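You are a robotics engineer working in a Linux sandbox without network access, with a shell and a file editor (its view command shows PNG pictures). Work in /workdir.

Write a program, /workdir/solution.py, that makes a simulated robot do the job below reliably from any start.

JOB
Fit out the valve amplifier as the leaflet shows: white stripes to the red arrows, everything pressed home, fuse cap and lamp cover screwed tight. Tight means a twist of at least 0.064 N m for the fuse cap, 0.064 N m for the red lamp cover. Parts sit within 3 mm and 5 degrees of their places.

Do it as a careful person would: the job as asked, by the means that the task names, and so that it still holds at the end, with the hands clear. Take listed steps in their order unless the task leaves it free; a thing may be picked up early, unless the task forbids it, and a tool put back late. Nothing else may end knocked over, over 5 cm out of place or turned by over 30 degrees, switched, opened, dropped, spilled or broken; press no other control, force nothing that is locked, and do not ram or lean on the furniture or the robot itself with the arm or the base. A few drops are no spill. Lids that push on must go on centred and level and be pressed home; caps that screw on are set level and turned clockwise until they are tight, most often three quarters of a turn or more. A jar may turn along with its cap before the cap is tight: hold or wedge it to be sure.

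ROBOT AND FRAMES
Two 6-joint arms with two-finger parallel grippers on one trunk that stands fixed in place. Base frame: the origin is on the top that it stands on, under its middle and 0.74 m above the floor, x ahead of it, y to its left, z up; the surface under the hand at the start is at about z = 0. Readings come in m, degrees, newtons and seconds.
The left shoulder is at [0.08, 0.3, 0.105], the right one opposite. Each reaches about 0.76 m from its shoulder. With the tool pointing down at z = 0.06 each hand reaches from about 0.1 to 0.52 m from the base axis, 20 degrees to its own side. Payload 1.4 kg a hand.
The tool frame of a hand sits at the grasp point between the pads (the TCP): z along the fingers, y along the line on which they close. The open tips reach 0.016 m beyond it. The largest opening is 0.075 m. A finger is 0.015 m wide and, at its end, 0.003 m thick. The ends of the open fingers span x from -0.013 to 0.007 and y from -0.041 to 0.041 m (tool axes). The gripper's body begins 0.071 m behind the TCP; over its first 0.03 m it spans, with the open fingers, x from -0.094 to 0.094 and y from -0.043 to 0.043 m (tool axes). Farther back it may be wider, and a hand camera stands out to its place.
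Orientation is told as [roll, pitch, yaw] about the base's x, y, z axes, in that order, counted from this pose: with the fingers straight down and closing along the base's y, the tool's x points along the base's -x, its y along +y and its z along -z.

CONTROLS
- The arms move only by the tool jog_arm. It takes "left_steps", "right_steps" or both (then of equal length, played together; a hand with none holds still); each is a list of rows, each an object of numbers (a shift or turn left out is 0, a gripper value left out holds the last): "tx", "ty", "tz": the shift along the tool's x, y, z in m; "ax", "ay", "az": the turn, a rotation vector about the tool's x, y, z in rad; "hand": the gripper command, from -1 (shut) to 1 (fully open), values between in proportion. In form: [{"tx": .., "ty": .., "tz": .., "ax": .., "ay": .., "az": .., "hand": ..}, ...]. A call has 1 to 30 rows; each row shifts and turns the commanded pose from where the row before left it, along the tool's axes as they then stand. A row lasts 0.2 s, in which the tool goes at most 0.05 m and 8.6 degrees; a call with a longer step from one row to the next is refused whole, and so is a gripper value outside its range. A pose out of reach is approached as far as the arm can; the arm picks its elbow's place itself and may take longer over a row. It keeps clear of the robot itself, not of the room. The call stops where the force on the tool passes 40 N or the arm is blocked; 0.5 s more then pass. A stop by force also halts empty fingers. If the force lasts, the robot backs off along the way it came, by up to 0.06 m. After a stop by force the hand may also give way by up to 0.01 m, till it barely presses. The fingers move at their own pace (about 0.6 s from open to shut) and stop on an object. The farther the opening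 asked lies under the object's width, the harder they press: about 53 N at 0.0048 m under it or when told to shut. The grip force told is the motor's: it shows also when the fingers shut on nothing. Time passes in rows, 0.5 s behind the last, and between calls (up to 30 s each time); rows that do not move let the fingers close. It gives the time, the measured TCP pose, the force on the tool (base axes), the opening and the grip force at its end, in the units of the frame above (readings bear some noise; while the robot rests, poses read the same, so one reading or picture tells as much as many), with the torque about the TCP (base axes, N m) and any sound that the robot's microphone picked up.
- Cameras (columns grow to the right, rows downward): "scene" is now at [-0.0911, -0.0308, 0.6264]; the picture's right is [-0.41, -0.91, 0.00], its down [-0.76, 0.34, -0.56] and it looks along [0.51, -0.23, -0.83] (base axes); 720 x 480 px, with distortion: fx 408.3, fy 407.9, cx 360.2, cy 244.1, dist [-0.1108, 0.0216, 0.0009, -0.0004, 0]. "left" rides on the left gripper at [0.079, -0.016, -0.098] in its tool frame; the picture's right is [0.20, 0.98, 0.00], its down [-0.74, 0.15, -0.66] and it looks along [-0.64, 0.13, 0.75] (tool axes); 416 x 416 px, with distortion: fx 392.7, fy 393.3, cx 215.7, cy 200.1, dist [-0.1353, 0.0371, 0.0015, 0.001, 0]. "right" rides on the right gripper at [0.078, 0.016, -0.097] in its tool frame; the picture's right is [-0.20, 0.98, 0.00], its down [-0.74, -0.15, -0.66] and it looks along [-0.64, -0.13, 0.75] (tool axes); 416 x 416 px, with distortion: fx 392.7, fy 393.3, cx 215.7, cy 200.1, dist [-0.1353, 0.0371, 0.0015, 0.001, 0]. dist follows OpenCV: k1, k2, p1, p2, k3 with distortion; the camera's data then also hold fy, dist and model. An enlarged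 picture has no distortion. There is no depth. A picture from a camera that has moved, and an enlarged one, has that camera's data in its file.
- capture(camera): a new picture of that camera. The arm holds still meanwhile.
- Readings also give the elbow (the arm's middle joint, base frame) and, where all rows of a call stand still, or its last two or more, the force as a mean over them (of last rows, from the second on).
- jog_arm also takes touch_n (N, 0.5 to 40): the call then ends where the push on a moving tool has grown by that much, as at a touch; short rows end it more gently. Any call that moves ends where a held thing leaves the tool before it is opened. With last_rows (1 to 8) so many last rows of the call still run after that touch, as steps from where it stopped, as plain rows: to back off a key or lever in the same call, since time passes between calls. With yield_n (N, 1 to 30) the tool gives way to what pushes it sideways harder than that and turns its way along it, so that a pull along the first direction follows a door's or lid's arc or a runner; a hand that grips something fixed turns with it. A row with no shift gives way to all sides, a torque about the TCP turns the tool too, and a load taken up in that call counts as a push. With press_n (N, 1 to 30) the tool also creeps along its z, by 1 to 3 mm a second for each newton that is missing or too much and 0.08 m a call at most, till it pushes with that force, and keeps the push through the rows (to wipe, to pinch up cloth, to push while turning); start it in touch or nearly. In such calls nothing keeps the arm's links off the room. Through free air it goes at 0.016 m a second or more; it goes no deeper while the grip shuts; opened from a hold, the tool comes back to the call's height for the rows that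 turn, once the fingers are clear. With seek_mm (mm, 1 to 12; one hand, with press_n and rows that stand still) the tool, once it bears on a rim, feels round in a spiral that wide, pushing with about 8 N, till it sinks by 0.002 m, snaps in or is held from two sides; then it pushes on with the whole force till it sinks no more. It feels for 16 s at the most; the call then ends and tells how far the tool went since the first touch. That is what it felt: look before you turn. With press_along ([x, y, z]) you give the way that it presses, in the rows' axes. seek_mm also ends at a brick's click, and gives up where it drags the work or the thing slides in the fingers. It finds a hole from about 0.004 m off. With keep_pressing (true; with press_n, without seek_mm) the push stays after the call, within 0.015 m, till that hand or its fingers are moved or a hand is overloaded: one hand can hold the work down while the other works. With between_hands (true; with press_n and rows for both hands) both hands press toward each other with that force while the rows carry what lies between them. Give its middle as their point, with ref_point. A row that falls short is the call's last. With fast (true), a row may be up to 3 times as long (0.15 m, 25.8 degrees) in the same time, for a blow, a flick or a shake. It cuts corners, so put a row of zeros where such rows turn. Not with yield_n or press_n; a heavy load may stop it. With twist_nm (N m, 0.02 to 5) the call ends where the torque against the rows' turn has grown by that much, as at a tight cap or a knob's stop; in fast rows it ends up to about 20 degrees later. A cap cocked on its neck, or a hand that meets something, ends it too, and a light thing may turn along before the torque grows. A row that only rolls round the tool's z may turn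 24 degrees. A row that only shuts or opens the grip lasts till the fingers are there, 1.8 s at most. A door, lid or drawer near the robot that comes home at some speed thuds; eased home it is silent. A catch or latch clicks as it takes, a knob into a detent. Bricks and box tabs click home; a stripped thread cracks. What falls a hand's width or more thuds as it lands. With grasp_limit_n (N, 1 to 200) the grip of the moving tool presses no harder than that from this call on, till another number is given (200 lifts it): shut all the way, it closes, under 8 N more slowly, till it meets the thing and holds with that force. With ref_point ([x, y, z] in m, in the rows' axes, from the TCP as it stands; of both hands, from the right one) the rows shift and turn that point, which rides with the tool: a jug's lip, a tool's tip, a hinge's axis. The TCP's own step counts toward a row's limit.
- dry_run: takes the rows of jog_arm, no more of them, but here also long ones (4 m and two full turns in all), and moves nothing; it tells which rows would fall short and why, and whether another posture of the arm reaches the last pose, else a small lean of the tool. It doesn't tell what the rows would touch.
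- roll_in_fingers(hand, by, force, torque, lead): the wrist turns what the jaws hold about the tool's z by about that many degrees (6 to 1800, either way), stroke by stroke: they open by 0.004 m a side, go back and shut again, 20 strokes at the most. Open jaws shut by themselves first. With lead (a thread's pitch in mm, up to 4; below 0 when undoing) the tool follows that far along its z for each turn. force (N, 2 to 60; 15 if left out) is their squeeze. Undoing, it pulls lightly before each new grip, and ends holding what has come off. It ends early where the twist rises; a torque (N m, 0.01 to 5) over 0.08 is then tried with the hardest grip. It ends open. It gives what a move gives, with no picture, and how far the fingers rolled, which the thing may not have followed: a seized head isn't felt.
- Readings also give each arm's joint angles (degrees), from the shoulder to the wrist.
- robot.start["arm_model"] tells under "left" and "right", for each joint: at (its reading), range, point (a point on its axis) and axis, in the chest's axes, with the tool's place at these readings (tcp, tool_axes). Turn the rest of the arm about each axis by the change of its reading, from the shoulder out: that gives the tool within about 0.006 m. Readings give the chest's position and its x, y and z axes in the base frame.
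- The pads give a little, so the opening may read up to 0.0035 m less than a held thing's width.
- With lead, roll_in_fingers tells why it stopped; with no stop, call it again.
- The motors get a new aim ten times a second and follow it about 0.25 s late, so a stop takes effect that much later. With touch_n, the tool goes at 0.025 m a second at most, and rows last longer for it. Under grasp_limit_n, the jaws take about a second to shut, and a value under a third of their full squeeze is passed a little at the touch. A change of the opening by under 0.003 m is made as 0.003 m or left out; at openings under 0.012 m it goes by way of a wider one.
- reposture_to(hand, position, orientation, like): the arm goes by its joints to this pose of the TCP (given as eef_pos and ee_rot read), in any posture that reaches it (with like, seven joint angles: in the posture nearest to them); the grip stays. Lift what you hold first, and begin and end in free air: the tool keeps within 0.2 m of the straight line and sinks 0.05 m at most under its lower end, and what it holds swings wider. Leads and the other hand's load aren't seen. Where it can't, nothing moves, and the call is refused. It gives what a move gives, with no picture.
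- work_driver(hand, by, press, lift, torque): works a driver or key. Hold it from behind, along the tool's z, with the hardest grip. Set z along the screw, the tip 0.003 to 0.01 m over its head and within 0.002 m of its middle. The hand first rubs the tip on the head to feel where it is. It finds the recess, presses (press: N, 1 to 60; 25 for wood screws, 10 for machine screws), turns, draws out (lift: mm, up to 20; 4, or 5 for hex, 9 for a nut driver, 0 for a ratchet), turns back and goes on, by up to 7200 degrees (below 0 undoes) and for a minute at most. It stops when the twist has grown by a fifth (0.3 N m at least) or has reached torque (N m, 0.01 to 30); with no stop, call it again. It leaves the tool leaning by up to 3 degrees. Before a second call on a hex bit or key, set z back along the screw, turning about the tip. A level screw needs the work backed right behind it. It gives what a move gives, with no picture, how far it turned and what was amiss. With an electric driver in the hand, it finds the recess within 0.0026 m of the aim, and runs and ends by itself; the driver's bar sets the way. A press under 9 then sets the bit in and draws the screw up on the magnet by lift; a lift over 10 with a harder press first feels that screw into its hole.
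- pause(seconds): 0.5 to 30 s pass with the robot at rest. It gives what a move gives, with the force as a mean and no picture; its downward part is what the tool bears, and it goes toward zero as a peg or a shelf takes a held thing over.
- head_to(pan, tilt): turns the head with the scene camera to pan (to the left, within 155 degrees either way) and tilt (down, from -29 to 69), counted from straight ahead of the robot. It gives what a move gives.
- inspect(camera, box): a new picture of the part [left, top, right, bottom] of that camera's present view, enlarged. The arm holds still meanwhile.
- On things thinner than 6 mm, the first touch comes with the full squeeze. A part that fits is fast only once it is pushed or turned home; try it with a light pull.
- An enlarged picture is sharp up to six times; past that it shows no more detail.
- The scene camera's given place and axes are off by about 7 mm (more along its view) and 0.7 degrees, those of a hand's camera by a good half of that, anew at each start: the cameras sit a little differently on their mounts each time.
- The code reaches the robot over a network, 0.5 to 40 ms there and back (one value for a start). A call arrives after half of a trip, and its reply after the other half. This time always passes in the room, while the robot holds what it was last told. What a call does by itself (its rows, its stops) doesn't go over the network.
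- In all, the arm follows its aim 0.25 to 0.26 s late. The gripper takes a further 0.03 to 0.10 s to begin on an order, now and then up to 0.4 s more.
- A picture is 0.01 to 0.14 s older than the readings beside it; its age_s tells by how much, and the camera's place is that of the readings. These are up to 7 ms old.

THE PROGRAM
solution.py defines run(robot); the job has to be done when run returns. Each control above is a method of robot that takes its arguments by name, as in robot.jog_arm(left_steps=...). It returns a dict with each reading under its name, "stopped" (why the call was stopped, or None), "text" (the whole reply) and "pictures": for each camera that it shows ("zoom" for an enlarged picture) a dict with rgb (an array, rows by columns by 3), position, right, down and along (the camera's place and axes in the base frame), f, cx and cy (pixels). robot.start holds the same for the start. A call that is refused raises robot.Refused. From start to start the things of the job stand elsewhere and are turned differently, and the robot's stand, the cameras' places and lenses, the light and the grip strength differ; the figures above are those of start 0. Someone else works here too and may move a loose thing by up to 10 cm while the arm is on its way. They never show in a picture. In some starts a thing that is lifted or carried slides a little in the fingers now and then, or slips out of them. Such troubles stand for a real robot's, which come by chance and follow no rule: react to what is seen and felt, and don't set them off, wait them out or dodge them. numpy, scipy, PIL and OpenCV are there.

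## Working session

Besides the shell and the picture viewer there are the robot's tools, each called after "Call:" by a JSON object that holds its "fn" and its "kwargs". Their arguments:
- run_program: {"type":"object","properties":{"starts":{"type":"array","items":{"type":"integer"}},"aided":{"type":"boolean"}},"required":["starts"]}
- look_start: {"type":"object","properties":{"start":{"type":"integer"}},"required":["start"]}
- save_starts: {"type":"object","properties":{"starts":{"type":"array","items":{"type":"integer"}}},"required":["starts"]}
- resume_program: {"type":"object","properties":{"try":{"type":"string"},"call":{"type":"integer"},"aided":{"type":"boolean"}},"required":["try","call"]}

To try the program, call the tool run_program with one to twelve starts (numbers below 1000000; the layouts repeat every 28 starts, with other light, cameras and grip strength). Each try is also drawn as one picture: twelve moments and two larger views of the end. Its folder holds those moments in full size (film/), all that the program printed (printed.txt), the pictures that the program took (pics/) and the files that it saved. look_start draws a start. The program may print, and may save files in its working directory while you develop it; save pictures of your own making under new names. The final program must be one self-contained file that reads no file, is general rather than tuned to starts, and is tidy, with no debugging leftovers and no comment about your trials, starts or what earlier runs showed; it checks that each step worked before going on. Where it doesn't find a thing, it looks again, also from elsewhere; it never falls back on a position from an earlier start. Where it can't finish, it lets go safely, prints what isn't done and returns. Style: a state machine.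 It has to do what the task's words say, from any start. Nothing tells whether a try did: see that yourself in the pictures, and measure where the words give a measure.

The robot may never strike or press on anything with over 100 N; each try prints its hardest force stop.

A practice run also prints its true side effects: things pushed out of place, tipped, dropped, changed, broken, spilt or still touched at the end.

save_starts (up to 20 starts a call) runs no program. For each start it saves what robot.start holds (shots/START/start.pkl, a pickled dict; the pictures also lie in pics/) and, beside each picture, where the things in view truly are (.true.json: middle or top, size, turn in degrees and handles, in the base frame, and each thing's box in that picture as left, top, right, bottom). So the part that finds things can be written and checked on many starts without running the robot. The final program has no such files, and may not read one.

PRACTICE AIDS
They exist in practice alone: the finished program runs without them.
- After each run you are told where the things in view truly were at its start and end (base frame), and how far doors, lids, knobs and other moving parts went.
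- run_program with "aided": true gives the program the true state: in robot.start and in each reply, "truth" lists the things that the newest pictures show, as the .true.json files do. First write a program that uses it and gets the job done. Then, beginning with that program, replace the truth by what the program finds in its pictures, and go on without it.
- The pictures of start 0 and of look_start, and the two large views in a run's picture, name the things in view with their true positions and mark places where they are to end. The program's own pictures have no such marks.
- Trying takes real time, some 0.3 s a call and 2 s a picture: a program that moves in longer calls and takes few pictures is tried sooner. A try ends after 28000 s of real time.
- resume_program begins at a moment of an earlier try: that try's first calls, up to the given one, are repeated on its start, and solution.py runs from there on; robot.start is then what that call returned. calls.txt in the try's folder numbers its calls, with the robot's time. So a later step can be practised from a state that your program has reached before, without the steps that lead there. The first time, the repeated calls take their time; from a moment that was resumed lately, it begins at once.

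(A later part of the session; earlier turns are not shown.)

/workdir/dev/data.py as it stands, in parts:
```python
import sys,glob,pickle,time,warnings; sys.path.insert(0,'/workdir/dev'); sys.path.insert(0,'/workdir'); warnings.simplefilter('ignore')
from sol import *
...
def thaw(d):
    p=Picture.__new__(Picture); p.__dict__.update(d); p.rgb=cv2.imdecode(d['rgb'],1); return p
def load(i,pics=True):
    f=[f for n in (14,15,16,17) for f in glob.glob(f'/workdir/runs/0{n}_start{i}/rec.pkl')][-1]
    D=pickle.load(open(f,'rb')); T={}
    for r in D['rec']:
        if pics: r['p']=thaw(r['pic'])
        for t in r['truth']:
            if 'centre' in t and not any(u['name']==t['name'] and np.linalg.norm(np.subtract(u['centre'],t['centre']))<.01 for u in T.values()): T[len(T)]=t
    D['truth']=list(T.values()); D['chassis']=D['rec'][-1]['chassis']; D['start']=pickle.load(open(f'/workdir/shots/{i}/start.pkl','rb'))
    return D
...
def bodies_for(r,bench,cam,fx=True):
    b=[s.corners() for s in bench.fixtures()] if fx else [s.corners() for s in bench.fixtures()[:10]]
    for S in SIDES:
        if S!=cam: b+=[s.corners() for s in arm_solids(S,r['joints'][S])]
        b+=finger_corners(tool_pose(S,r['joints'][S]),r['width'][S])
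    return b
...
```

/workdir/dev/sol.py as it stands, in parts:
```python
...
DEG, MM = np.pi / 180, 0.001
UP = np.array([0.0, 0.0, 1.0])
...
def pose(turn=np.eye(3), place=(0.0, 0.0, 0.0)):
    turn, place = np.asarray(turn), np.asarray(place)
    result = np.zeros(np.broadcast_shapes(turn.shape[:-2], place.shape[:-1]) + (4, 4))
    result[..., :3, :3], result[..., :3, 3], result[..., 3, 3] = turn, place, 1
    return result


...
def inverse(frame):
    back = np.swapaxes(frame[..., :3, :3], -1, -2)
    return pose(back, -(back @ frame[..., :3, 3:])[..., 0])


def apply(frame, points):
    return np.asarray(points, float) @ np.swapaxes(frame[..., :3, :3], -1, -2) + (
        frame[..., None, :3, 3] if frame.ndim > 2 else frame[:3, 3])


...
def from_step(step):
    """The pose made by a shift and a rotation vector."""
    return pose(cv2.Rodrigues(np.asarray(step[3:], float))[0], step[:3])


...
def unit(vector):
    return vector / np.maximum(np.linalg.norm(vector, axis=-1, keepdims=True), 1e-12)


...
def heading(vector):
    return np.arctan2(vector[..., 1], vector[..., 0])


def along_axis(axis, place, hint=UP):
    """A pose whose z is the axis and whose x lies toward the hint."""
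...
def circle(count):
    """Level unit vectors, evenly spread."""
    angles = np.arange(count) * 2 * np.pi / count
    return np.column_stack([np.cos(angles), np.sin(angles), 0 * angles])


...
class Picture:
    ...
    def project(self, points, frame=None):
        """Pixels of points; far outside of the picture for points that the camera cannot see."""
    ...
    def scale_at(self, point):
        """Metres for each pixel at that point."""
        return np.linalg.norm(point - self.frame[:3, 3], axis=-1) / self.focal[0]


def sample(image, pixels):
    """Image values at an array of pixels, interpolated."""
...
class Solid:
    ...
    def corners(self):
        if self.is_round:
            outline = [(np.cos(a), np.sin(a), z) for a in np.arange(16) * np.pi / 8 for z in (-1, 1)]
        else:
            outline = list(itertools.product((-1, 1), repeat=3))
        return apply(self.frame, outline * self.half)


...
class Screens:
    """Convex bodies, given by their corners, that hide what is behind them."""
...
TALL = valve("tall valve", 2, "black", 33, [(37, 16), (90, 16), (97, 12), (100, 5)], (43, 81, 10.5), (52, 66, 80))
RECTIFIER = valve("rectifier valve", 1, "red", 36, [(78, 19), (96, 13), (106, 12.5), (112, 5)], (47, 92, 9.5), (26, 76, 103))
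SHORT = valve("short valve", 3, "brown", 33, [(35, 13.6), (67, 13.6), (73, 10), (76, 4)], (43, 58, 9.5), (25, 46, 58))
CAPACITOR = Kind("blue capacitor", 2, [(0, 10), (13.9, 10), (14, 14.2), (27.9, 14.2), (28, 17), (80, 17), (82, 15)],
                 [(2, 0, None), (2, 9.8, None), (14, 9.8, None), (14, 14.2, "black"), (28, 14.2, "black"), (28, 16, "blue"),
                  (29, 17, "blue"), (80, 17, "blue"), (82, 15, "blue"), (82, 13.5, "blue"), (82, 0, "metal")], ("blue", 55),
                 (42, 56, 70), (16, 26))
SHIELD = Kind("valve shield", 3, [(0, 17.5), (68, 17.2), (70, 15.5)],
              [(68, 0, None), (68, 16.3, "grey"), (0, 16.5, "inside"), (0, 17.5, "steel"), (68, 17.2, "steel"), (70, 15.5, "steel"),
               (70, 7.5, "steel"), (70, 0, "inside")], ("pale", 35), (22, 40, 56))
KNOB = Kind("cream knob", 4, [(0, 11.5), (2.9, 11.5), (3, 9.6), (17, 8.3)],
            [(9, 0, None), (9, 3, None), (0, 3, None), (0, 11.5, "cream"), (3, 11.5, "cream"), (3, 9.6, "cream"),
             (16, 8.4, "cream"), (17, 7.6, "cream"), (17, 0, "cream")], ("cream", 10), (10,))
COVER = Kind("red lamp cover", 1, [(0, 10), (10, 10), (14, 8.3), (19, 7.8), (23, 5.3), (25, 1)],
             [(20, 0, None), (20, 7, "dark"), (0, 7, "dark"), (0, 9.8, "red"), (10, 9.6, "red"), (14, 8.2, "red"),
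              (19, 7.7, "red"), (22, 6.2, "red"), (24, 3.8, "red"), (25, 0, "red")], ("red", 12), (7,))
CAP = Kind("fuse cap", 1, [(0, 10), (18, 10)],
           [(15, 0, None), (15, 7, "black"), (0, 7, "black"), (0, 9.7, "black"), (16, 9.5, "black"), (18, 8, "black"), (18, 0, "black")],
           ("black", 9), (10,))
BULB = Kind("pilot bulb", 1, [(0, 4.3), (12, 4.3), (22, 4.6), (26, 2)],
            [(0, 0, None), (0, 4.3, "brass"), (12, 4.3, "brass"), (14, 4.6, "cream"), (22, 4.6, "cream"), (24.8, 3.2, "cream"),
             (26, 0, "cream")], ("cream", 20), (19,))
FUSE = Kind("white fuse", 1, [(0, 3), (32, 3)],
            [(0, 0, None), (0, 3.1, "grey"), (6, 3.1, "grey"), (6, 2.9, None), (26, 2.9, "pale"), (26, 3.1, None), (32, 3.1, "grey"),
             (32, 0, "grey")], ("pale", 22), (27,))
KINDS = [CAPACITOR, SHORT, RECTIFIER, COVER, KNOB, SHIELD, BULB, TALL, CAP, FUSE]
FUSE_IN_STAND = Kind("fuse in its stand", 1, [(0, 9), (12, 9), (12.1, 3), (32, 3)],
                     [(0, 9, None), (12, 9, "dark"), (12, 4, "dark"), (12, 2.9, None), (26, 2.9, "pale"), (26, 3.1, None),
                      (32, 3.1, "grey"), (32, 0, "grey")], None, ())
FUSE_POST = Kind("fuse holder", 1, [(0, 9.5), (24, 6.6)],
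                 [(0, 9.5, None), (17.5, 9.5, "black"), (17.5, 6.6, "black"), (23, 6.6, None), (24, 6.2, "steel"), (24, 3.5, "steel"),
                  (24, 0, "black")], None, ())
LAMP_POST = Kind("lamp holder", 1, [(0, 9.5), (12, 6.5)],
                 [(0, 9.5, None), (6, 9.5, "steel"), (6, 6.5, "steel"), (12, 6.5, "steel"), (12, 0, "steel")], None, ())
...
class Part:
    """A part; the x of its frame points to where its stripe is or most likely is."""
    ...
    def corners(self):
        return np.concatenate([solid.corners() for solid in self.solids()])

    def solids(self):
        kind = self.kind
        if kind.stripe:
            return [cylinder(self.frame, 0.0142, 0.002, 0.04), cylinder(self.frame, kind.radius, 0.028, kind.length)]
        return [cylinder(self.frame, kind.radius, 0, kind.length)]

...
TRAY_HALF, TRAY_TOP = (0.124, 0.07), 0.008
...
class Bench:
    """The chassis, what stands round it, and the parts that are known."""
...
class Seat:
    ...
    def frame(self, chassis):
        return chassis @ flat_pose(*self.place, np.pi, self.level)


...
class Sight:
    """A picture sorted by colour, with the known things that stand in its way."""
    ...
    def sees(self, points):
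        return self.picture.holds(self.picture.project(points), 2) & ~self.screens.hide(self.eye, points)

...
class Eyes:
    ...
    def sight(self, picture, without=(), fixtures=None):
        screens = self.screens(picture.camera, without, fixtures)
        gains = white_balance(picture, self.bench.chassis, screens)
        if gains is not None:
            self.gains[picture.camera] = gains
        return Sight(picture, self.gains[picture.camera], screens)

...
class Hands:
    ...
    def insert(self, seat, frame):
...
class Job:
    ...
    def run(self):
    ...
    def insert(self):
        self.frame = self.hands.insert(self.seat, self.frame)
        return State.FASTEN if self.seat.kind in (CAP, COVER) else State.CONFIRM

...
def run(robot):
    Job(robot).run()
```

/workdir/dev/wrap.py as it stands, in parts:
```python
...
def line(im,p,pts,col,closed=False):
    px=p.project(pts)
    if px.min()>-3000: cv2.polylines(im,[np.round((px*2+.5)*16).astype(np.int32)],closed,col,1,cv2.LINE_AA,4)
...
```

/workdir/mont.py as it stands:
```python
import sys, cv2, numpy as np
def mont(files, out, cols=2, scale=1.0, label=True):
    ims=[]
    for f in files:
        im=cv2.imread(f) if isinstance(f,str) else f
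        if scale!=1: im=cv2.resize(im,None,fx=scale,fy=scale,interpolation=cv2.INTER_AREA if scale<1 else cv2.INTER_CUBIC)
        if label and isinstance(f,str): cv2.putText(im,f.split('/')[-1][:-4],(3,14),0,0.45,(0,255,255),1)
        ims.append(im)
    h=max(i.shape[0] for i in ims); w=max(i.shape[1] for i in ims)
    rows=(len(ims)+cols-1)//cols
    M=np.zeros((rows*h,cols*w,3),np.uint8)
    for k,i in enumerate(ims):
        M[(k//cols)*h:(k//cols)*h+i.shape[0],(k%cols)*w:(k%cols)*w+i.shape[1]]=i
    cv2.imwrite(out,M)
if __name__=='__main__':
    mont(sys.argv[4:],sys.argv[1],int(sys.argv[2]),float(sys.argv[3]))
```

```bash
cd /workdir; for s in 0 2 13 17; do grep "search\|survey\|TROUBLE\|  !" runs/019_start$s/log.txt | cut -c1-200; done; cat > dev/rec.py <<'E'
from data import *
KIND={k.name:k for k in KINDS+[FUSE_POST,LAMP_POST]}
def recs(pattern,tags=None,kinds=None):
    out=[]
    for f in sorted(glob.glob('/workdir/runs/'+pattern+'/m/*.pkl')):
        d=pickle.load(open(f,'rb'))
        if (tags and d['tag'] not in tags) or (kinds and not any(k in d['kind'] for k in kinds)): continue
        d['p']=thaw(d['pic']); d['name']=f.split('/')[3].replace('start','')+'#'+f[-7:-4]; out.append(d)
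    return out
def bench_for(d):
    B=Bench(d['chassis']); B.rack,B.tray,B.leaflet=d['rack'],d['tray'],d['leaflet']; B.parts=[Part(KIND[n],f,quality=q,fitted=x) for n,f,q,x in d['parts']]; return B
def sight_for(d,B=None):
    B=B or bench_for(d); return Sight(d['p'],d['gains'],Screens(bodies_for(d,B,d['p'].camera)+[s.corners() for p in B.parts if p.sure for s in p.solids()]))
def unroll(p,frame,zr,half,res=.00008):
    """picture resampled on the plane through the axis that faces the camera"""
    F=along_axis(frame[:3,2],frame[:3,3],p.frame[:3,3]-frame[:3,3])
    z,y=np.meshgrid(np.arange(*zr,res),np.arange(-half,half,res))
    return np.ascontiguousarray(sample(p.rgb,p.project(apply(F,np.stack([0*y,y,z],-1))))[...,::-1])
E
cat > /tmp/w/v1.py <<'E'
import sys; sys.path.insert(0,'/workdir/dev')
from rec import *
ims=[]
for d in sorted(recs('019*',['zoom'],sys.argv[1:]),key=lambda d:d['kind']):
    k=KIND[d['kind']]; im=unroll(d['p'],d['frame'],(-.008,.122),.024,.00021); 
    for z in range(0,121,10): cv2.line(im,(int((z+8)/.21),0),(int((z+8)/.21),8),(0,255,255))
    e=apply(inverse(d['frame']),d['p'].frame[:3,3])*1000
    cv2.putText(im,'%s e%.0f r%.0f'%(d['name'],e[2],np.hypot(*e[:2])),(3,220),0,.5,(0,255,255)); ims.append(im)
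mont(ims,'/tmp/a.png',3)
E
rm -f /tmp/a.png; python3 /tmp/w/v1.py tall rect short capac
```

```text
  46 survey cpu 12.9 [('blue capacitor', 1), ('short valve', 2), ('red lamp cover', 1), ('valve shield', 2)] unseen 1013
  62 search cpu 0.2 [('blue capacitor', 1), ('short valve', 2), ('red lamp cover', 1), ('valve shield', 1)] unseen 867
  64 search cpu 0.2 [('blue capacitor', 1), ('short valve', 2), ('red lamp cover', 1), ('valve shield', 1)] unseen 789
  67 search cpu 0.2 [('blue capacitor', 1), ('short valve', 2), ('red lamp cover', 1), ('valve shield', 1)] unseen 689
  69 search cpu 1.0 [('blue capacitor', 1), ('red lamp cover', 1), ('valve shield', 1)] unseen 612
  73 search cpu 0.2 [('blue capacitor', 1), ('red lamp cover', 1)] unseen 520
  79 search cpu 1.1 [('blue capacitor', 1)] unseen 476
  85 search cpu 0.1 [('blue capacitor', 1)] unseen 444
  91 search cpu 0.4 [('blue capacitor', 1)] unseen 399
  97 search cpu 0.2 [('blue capacitor', 1)] unseen 392
 101 search cpu 0.5 [('blue capacitor', 1)] unseen 290
 104 search cpu 0.1 [('blue capacitor', 1)] unseen 275
 110 search cpu 0.2 [('blue capacitor', 1)] unseen 254
 116 search cpu 0.2 [('blue capacitor', 1)] unseen 248
 122 search cpu 0.2 [('blue capacitor', 1)] unseen 235
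 125 search cpu 0.5 [('blue capacitor', 1)] unseen 192
 131 search cpu 0.5 [('blue capacitor', 1)] unseen 173
 131 search cpu 0.1 [('blue capacitor', 1)] unseen 128
 146    ! jog_arm right hand out of reach, approached as far as the arm can: row 19 (row 19: the arm would meet the robot's body; short by 0.028 m and 5.0 degrees)
 161    ! jog_arm right hand out of reach, approached as far as the arm can: row 23 (row 23: the arm would meet the robot's body; short by 0.01 m and 7.0 degrees)
  47 survey cpu 18.0 [('blue capacitor', 2), ('valve shield', 1), ('white fuse', 1)] unseen 802
  67 search cpu 1.1 [('valve shield', 1), ('white fuse', 1)] unseen 660
  70 search cpu 0.4 [('white fuse', 1)] unseen 590
  73 search cpu 0.3 [('white fuse', 1)] unseen 541
  78 search cpu 0.2 [('white fuse', 1)] unseen 503
  83 search cpu 0.5 [('white fuse', 1)] unseen 473
  88 search cpu 1.6 [('white fuse', 1)] unseen 424
  95 search cpu 0.4 [] unseen 391
  95 search cpu 0.0 [] unseen 391
 116    ! jog_arm right hand out of reach, approached as far as the arm can: row 13 (row 13: the arm would meet the robot's body; short by 0.008 m and 3.0 degrees)
  47 survey cpu 13.1 [('cream knob', 1), ('valve shield', 1), ('tall valve', 1)] unseen 815
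  62 search cpu 0.6 [('cream knob', 1), ('tall valve', 1)] unseen 723
  69 search cpu 0.2 [('tall valve', 1)] unseen 633
  75 search cpu 0.3 [('tall valve', 1)] unseen 578
  77 search cpu 0.3 [('tall valve', 1)] unseen 546
  80 search cpu 0.1 [('tall valve', 1)] unseen 519
  83 search cpu 1.2 [] unseen 497
  83 search cpu 0.0 [] unseen 497
  47 survey cpu 13.4 [('blue capacitor', 1), ('red lamp cover', 1), ('valve shield', 1)] unseen 801
  63 search cpu 0.5 [('blue capacitor', 1), ('valve shield', 1)] unseen 713
  65 search cpu 0.4 [('valve shield', 1)] unseen 662
  68 search cpu 0.1 [('valve shield', 1)] unseen 615
  73 search cpu 0.2 [('valve shield', 1)] unseen 543
  80 search cpu 0.7 [('valve shield', 1)] unseen 493
  83 search cpu 0.1 [('valve shield', 1)] unseen 468
  85 search cpu 0.2 [] unseen 446
  85 search cpu 0.0 [] unseen 446
```

View /tmp/a.png

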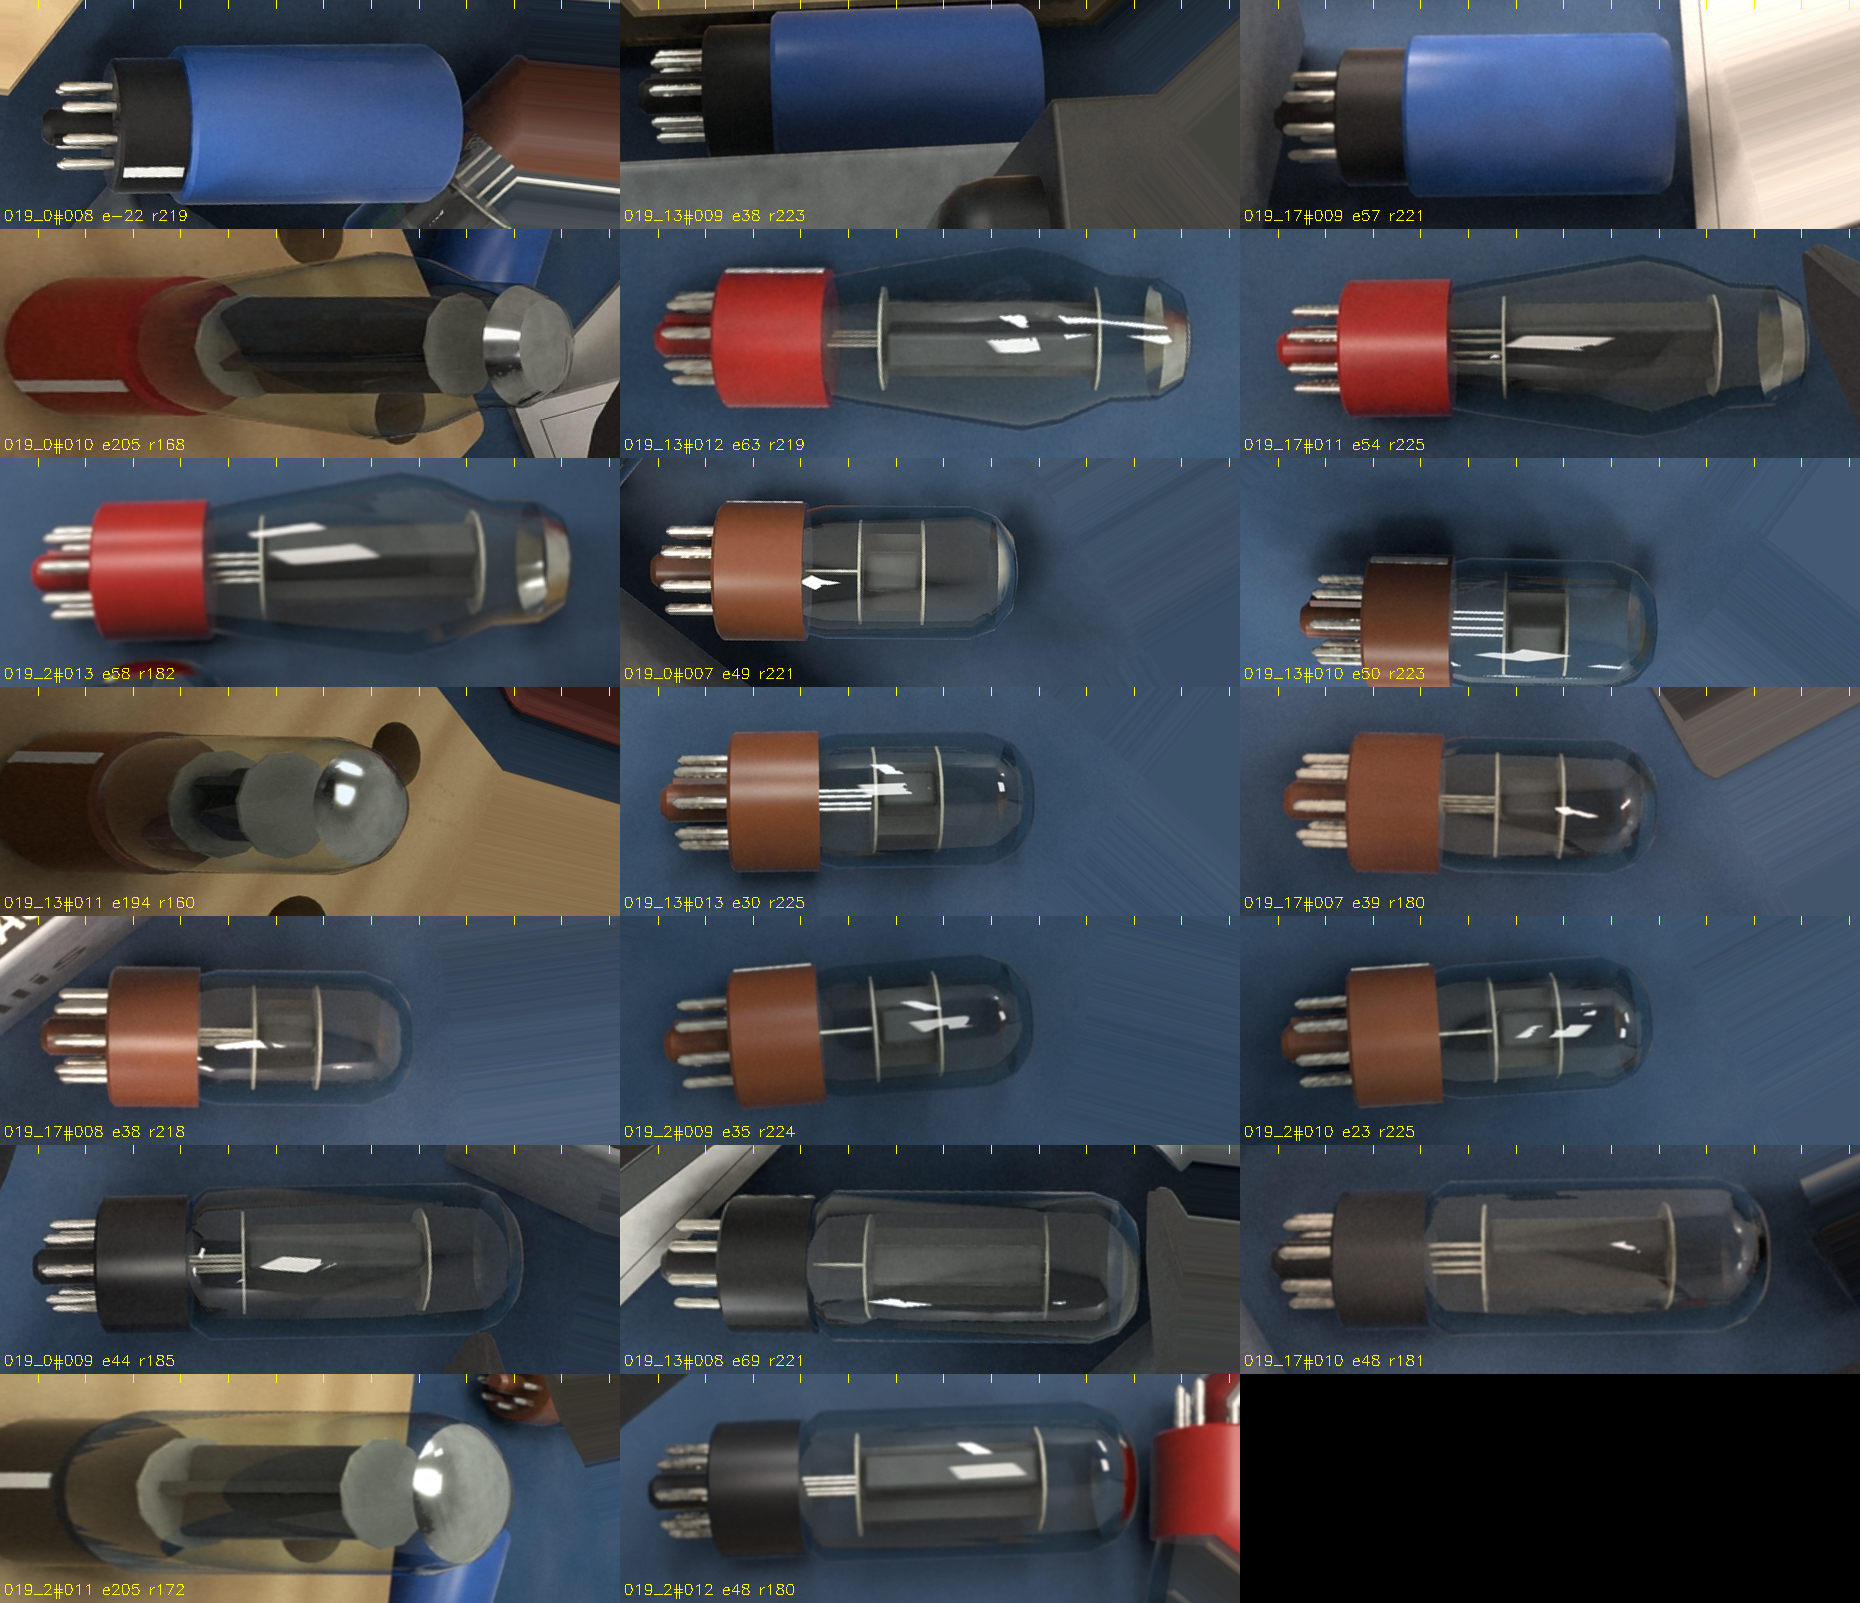

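```bash
cd /workdir; cat > /tmp/w/v2.py <<'E'
import sys; sys.path.insert(0,'/workdir/dev')
from rec import *
ims=[]
for d in sorted(recs('019*',['zoom','post'],sys.argv[1:]),key=lambda d:d['kind']):
    k=KIND[d['kind']]; s=2.2 if k is SHIELD else 1
    im=unroll(d['p'],d['frame'],(-.012*s,.038*s),.016*s,.000165*s)
    for z in range(0,int(38*s),10): x=int((z+12*s)/.165/s); cv2.line(im,(x,0),(x,8),(0,255,255))
    e=apply(inverse(d['frame']),d['p'].frame[:3,3])*1000
    cv2.putText(im,'%s e%.0f r%.0f'%(d['name'],e[2],np.hypot(*e[:2])),(3,188),0,.45,(0,255,255)); ims.append(im)
mont(ims,'/tmp/a.png',6)
E
rm -f /tmp/a.png; python3 /tmp/w/v2.py shield knob cover 'fuse' bulb holder
```

```text
(no output)
```

View /tmp/a.png

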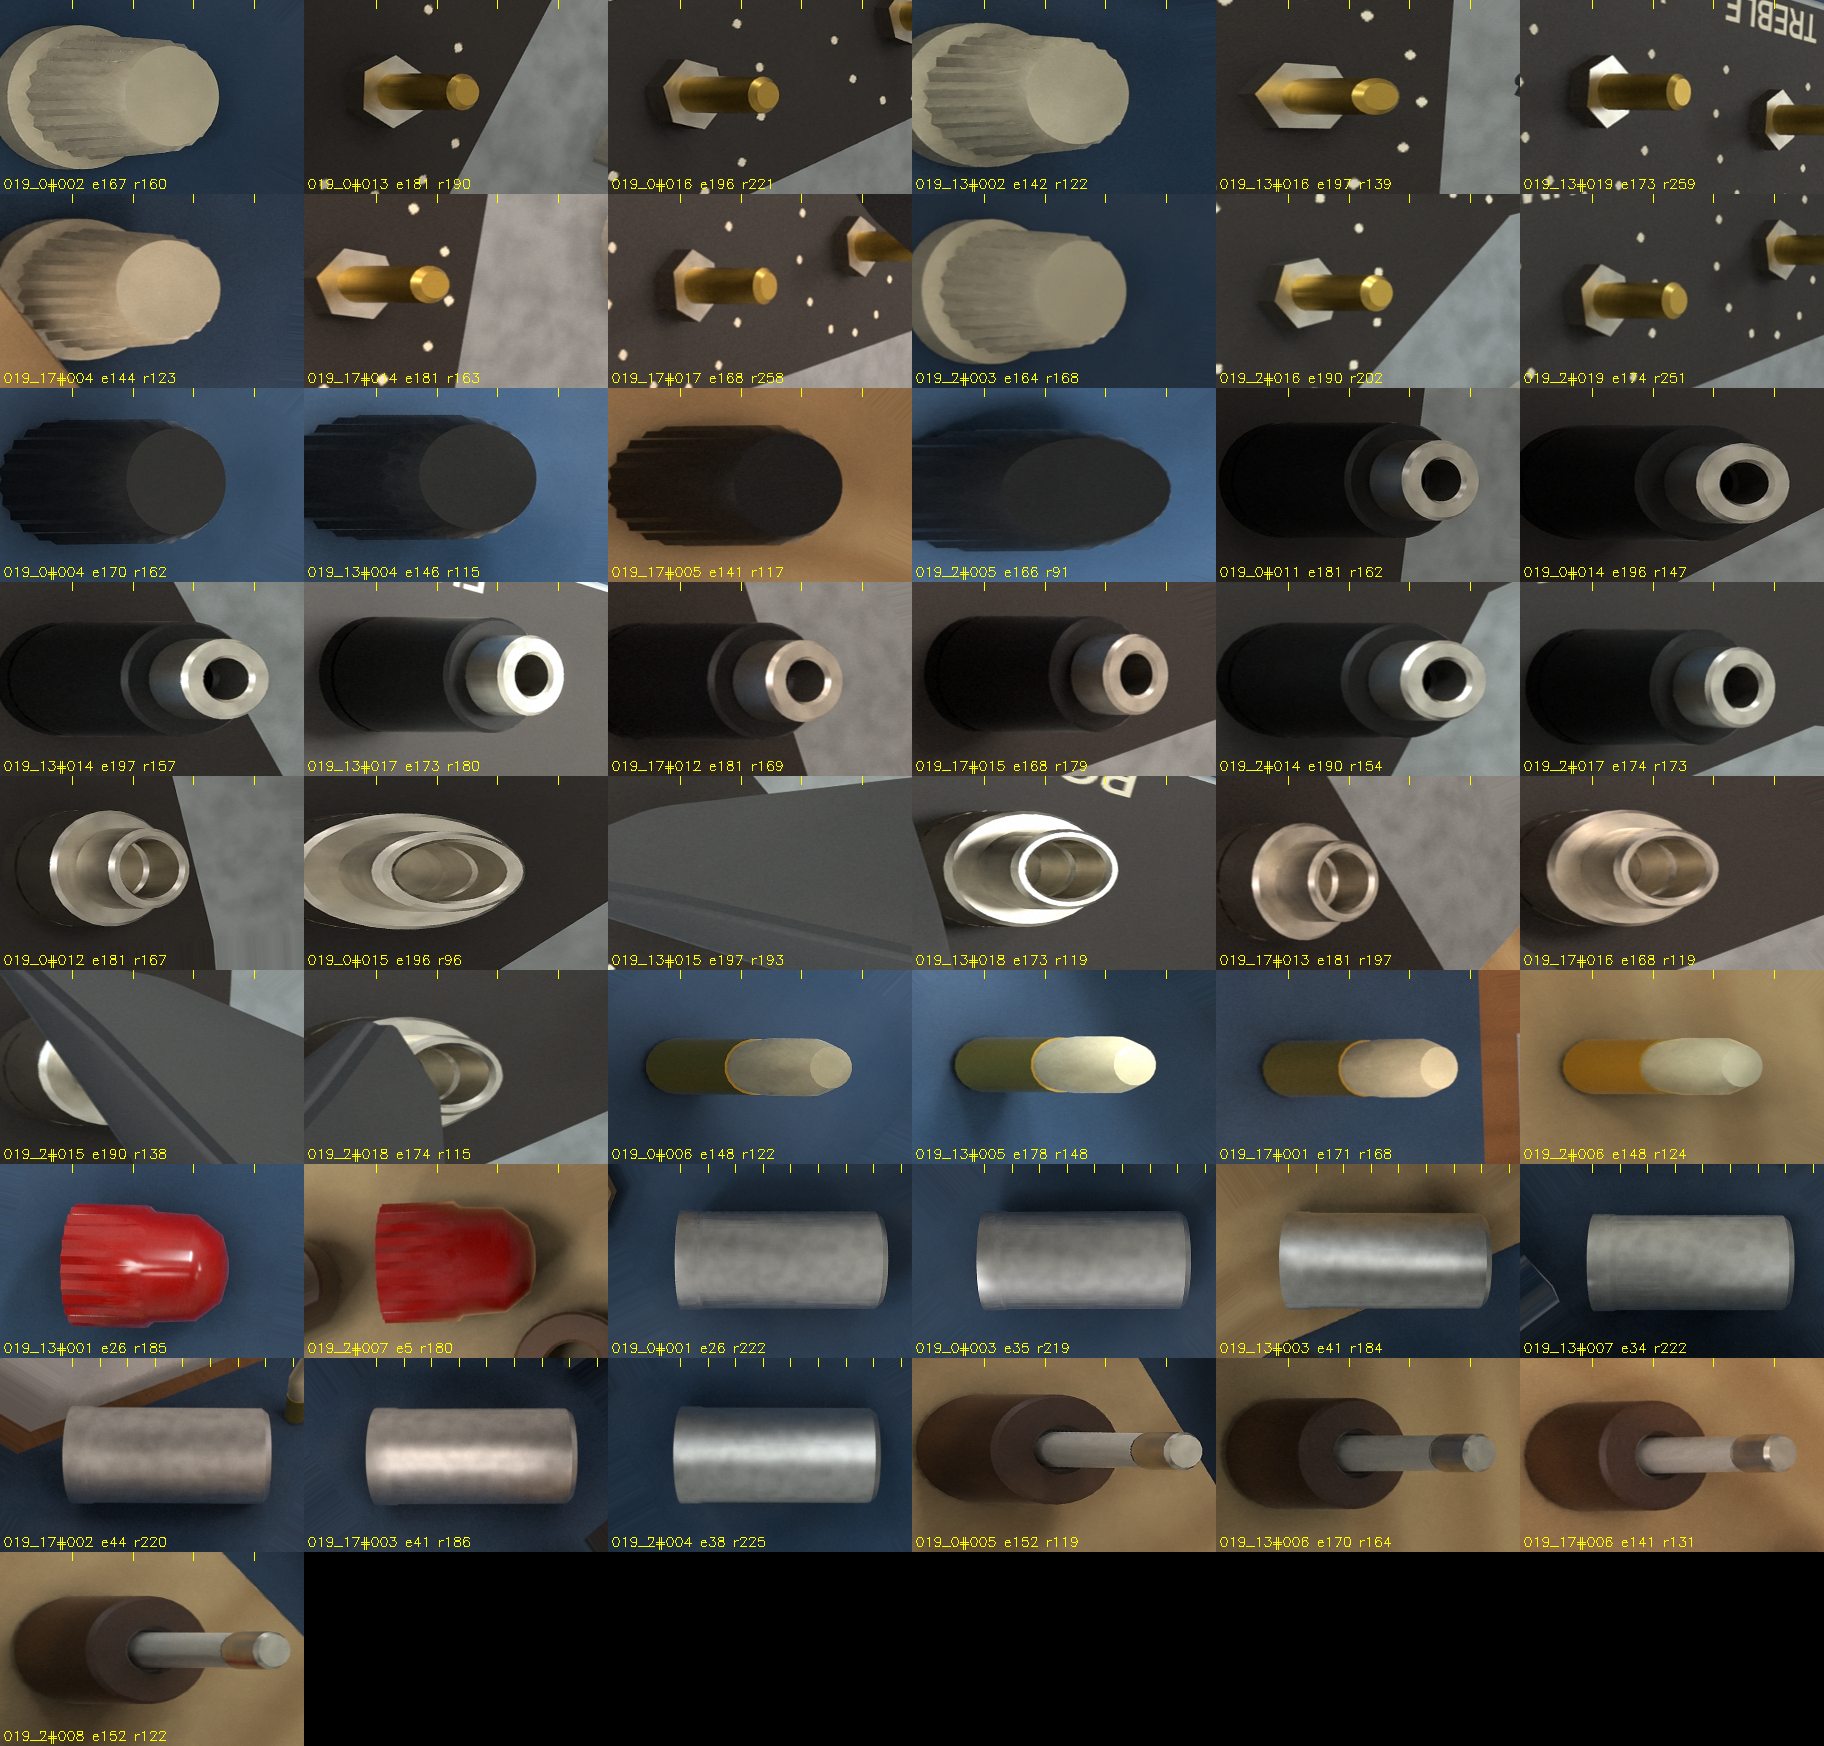

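```bash
cd /workdir; cat > src/65_edges.py <<'E'


# ----------------------------------------------------------------------------
# Measuring a part exactly by its edges
# ----------------------------------------------------------------------------

@dataclass
class Contour:
    """What shows as edges: rims, and the sides of opaque and of clear stretches. All are (height, radius) in mm."""

    opaque: list
    rims: list
    clear: tuple = ()

    def edges(self, eye, spacing):
        """Points on the edges that show from a place in the part's frame, and the ways in which the edges run."""
        eye, points, runs = eye / MM, [], []
        for line in (*self.opaque, *self.clear):
            for (z0, r0), (z1, r1) in zip(line, line[1:]):
                slope = (r1 - r0) / (z1 - z0)
                cosine = (r0 + slope * (eye[2] - z0)) / np.hypot(*eye[:2])
                count = round((z1 - z0) * np.hypot(*unit(eye - z0 * UP)[:2]) / spacing / (1 + (line in self.clear)))
                for angle in heading(eye) + np.array([1, -1]) * np.arccos(cosine) if abs(cosine) < 1 else ():
                    out, rise = np.array([np.cos(angle), np.sin(angle), 0]), (np.arange(count)[:, None] + 0.5) / max(count, 1) * (z1 - z0)
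                    points.append((r0 + slope * rise) * out + (z0 + rise) * UP)
                    runs.append(np.tile(unit(slope * out + UP), (count, 1)))
        for z, radius in self.rims:
            ring = circle(int(5 * radius / spacing))
            points.append(radius * ring + z * UP)
            runs.append(np.cross(UP, ring))
        points, runs = np.concatenate(points), np.concatenate(runs)
        rays, shows = eye - points, np.ones(len(points), bool)
        nearest = -np.sum(points[:, :2] * rays[:, :2], 1) / np.sum(rays[:, :2] ** 2, 1)
        for heights, radii in map(np.transpose, self.opaque):
            levels = np.clip(heights, heights[0] + 0.01, heights[-1] - 0.01)
            shares = np.column_stack([nearest, (levels - points[:, 2:]) / (rays[:, 2:] + 1e-9)])
            x, y, z = np.moveaxis(points[:, None] + shares[..., None] * rays[:, None], -1, 0)
            shows &= ~np.any((shares > 0) & (np.hypot(x, y) < np.interp(z, heights, radii, 0, 0) - 0.1), 1)
        return points[shows] * MM, runs[shows]


def valve_contour(base_top, micas, getter, glass):
    discs = [[(z - 0.3, 10.6), (z + 0.3, 10.6)] for z in micas]
    return Contour([[(14, 13.6), (14.6, 14.1), (base_top, 14.1)], *discs, getter],
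                   [(14, 13.6), (14.6, 14.1), (base_top, 14.1), getter[0]] + [(z, 10.6) for z in micas], [glass])


CONTOURS = {
    TALL: valve_contour(33, (44, 81), [(93, 11.5), (96.5, 8), (98, 3)], [(33, 13), (38, 16), (88, 16), (94, 14), (98, 9), (100, 3)]),
    RECTIFIER: valve_contour(37, (48, 92), [(103, 10.8), (108, 8.5)], [(37, 13), (44, 14), (77, 18.5), (88, 16), (95, 12.7), (104, 12), (110, 8)]),
    SHORT: valve_contour(33, (44, 57.5), [(69, 10), (72.5, 7), (74, 3)], [(33, 12.5), (37, 13.6), (66, 13.6), (71, 11.7), (74.5, 7.5), (76, 3)]),
    CAPACITOR: Contour([[(14, 13.6), (14.6, 14.1), (28, 14.1)], [(28, 15.8), (29.2, 16.8), (80, 16.8), (82, 15)]],
                       [(14, 13.6), (14.6, 14.1), (28, 15.8), (29.2, 16.8), (82, 15), (82, 13.5)]),
    SHIELD: Contour([[(0, 17.5), (7, 17.5), (9, 17), (68, 17), (70, 15.5)]], [(0, 17.5), (0, 16.4), (68, 17), (70, 15.5), (70, 7.5)]),
    KNOB: Contour([[(0, 11.5), (2, 11.5)], [(2, 10), (15.5, 8.8), (17, 7.8)]], [(0, 11.5), (2, 11.5), (17, 7.8)]),
    COVER: Contour([[(0, 9.8), (12, 9.5), (13, 8.5), (20, 8), (23.5, 5.8), (25, 2.5)]], [(0, 9.8), (0, 7)]),
    CAP: Contour([[(0, 9.8), (16, 9.6), (18, 8.3)]], [(0, 9.8), (0, 7), (18, 8.3)]),
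    BULB: Contour([[(0, 4.4), (13, 4.4), (22, 4.5), (26, 2.8)]], [(0, 4.4), (13, 4.4), (26, 2.8)]),
    FUSE: Contour([[(0, 2.9), (32, 2.9)]], [(0, 2.9), (6, 2.9), (26, 2.9), (32, 2.9)]),
    FUSE_IN_STAND: Contour([[(0, 9), (12, 9)], [(12, 2.9), (32, 2.9)]], [(0, 9), (12, 9), (26, 2.9), (32, 2.9)]),
    FUSE_POST: Contour([[(0, 9.5), (17.5, 9.5)], [(17.5, 6.6), (23.4, 6.6), (24, 6)]], [(17.5, 9.5), (17.5, 6.6), (23.4, 6.6), (23.4, 3.3)]),
    LAMP_POST: Contour([[(0, 9.5), (6, 9.5)], [(6, 6.5), (12, 6.5)]], [(5.5, 9.5), (12, 6.5), (12, 5.2)]),
}


def edges_across(sight, pixels, normals, reach):
    """For each pixel, how far off along its normal the strongest edges lie, and how clear they are."""
    steps, along = np.arange(-int(reach) - 3, int(reach) + 4), normals[:, ::-1] * (1, -1)
    lines = np.mean([sample(sight.rgb, pixels[:, None] + steps[:, None] * normals[:, None] + side * along[:, None]) for side in (-1.2, 0, 1.2)], 0)
    slope = np.linalg.norm(lines[:, 2:] - lines[:, :-2], axis=-1)
    before, here, after = slope[:, :-2], slope[:, 1:-1], slope[:, 2:]
    clear = np.where((here > before) & (here >= after), np.tanh((here / np.sqrt(lines[:, 2:-2].mean(-1) + 10)) ** 2 / 3), 0)
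    places = steps[2:-2] + 0.5 * (before - after) / np.minimum(before - 2 * here + after, -1e-6)
    best = np.argsort(-clear * np.exp(-0.5 * (steps[2:-2] / reach) ** 2), axis=1)[:, :6]
    return np.take_along_axis(places, best, 1), np.take_along_axis(clear, best, 1)


def fit_edges(sight, kind, frame, pivot, moves):
    """Fits a part to the edges in a picture; returns its frame and the share of its edges that are met.

    The moves are shifts and turns about the pivot by which it may well be off.
    """
    picture, total, scale = sight.picture, np.zeros(len(moves)), sight.picture.scale_at(pivot)
    fine, chance = max(0.00015 / scale, 0.6), np.random.default_rng(0)

    def moved(offsets):
        return pose(place=pivot) @ from_step(offsets @ moves) @ pose(place=-pivot) @ frame

    for doubt in (1.0, 0.15):
        now = moved(total)
        local, runs = CONTOURS[kind].edges(apply(inverse(now), sight.eye), max(kind.radius / MM / 14, 0.4))
        points = apply(now, local)
        shows = sight.sees(points)
        if shows.sum() < 20:
            return frame, 0.0
        points, runs = points[shows], runs[shows] @ now[:3, :3].T
        pixels = picture.project(points)
        normals = unit(picture.project(points + 1e-4 * runs) - pixels)[:, ::-1] * (1, -1)
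        shifts = moves[:, None, :3] + np.cross(moves[:, None, 3:], points - pivot)
        effects = np.sum((picture.project(points + 0.01 * shifts) - pixels) * normals, -1) / 0.01
        spread = doubt * np.percentile(np.linalg.norm(effects, axis=0), 80)
        places, clear = edges_across(sight, pixels, normals, 2.5 * spread + 3 * fine)
        offsets = doubt * chance.normal(size=(int(50 * doubt), len(moves))) * np.linspace(0, 1.5, int(50 * doubt))[:, None]
        for width in np.geomspace(max(0.4 * spread, 1.5 * fine), fine, 10):
            votes = clear * np.exp(-0.5 * ((places - (offsets @ effects)[..., None]) / width) ** 2)
            weights = votes / (votes.sum(-1, keepdims=True) + 0.2) * 25 / len(points) / width ** 2
            normal = np.einsum("mn,in,jn->mij", weights.sum(-1), effects, effects) + np.eye(len(moves))
            offsets = np.linalg.solve(normal, ((weights * places).sum(-1) @ effects.T - total)[..., None])[..., 0]
        met = votes.max(-1).mean(1)
        best = np.argmax(met - 0.005 * np.sum((offsets + total) ** 2, 1))
        total = total + offsets[best]
    return moved(total), float(met[best])


def resting_moves(reach):
    """How a part that rests on known ground may be off."""
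    return np.diag([reach, reach, 0.0015, 1 * DEG, 1 * DEG, 15 * reach])
E
cat src/*.py > dev/sol.py
cat >> dev/rec.py <<'E'
def overlay(d,kind,frame,s,size=460,text=''):
    p=d['p']; loc,_=CONTOURS[kind].edges(apply(inverse(frame),p.frame[:3,3]),max(kind.radius/MM/14,.4)); P=apply(frame,loc); ok=s.sees(P); px=p.project(P[ok] if ok.any() else P)
    c=(px.min(0)+px.max(0))/2; k=size/(np.ptp(px,axis=0).max()*1.15+10); M=np.array([[k,0,size/2-k*c[0]],[0,k,size/2-k*c[1]]])
    im=cv2.warpAffine(p.rgb[...,::-1].copy(),M,(size,size),flags=cv2.INTER_CUBIC); im=(255*(im/255)**.75).astype(np.uint8)
    for x in (px-c)*k+size/2: cv2.circle(im,tuple(np.round(x*16).astype(int)),12,(0,255,0),-1,cv2.LINE_AA,4)
    cv2.putText(im,d['name']+' '+text,(3,14),0,.45,(0,255,255)); return im
def shape_of(d):
    k=KIND[d['kind']]; return FUSE_IN_STAND if k is FUSE and abs(d['frame'][2,3]-TRAY_TOP)<.003 and d['tag']!='hand' else k
E
cat > /tmp/w/v3.py <<'E'
import sys; sys.path.insert(0,'/workdir/dev')
from rec import *
ims=[]
for d in sorted(recs('019*',['zoom','post'],sys.argv[1:]),key=lambda d:d['kind']):
    if d['tag']=='post' and 'knob' in d['kind']: continue
    k=shape_of(d); B=bench_for(d); s=sight_for(d,B)
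    if d['tag']=='post': s.screens=Screens(bodies_for(d,B,d['p'].camera,False))
    P=Part(k,d['frame']); t=time.time(); F,q=fit_edges(s,k,P.frame,P.middle,resting_moves(.003)); t=time.time()-t
    txt='q%.2f %s'%(q,(Part(k,F).middle-P.middle)*1000); print(d['name'],d['kind'],txt,'%.2fs'%t); ims.append(overlay(d,k,F,s,375,txt))
mont(ims[:25],'/tmp/a.png',5)
E
rm -f /tmp/a.png; python3 /tmp/w/v3.py tall rect short capac
```

```text
019_0#008 blue capacitor q0.51 [-1.9 -1.9 -0.4] 0.03s
019_13#009 blue capacitor q0.65 [-3.3  5.6 -0.2] 0.02s
019_17#009 blue capacitor q0.51 [-0.1  0.1 -0.4] 0.03s
019_0#010 rectifier valve q0.48 [-2.5  0.6 -1.1] 0.02s
019_13#012 rectifier valve q0.47 [-1.   0.1 -0.6] 0.03s
019_17#011 rectifier valve q0.44 [-0.8  0.4  0.1] 0.03s
019_2#013 rectifier valve q0.38 [0.2 1.  0.2] 0.03s
019_0#007 short valve q0.50 [-0.9  1.5 -0.1] 0.03s
019_13#010 short valve q0.17 [-4.6 -0.5  0.4] 0.03s
019_13#011 short valve q0.41 [-5.3 -4.2  1.6] 0.03s
019_13#013 short valve q0.44 [-0.1  0.7 -1.4] 0.03s
019_17#007 short valve q0.34 [-1.2  0.3 -1.7] 0.03s
019_17#008 short valve q0.37 [-1.6  0.4  0.1] 0.03s
019_2#009 short valve q0.38 [0.1 1.  1.5] 0.03s
019_2#010 short valve q0.39 [0.1 0.6 0. ] 0.03s
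019_0#009 tall valve q0.45 [-0.9  0.1 -1.1] 0.03s
019_13#008 tall valve q0.43 [-1.1  0.6  0.6] 0.03s
019_17#010 tall valve q0.40 [-0.2 -0.8  0.2] 0.03s
019_2#011 tall valve q0.18 [-1.8 -0.2  0.3] 0.03s
019_2#012 tall valve q0.35 [-1.4 -1.1 -0.8] 0.03s
```

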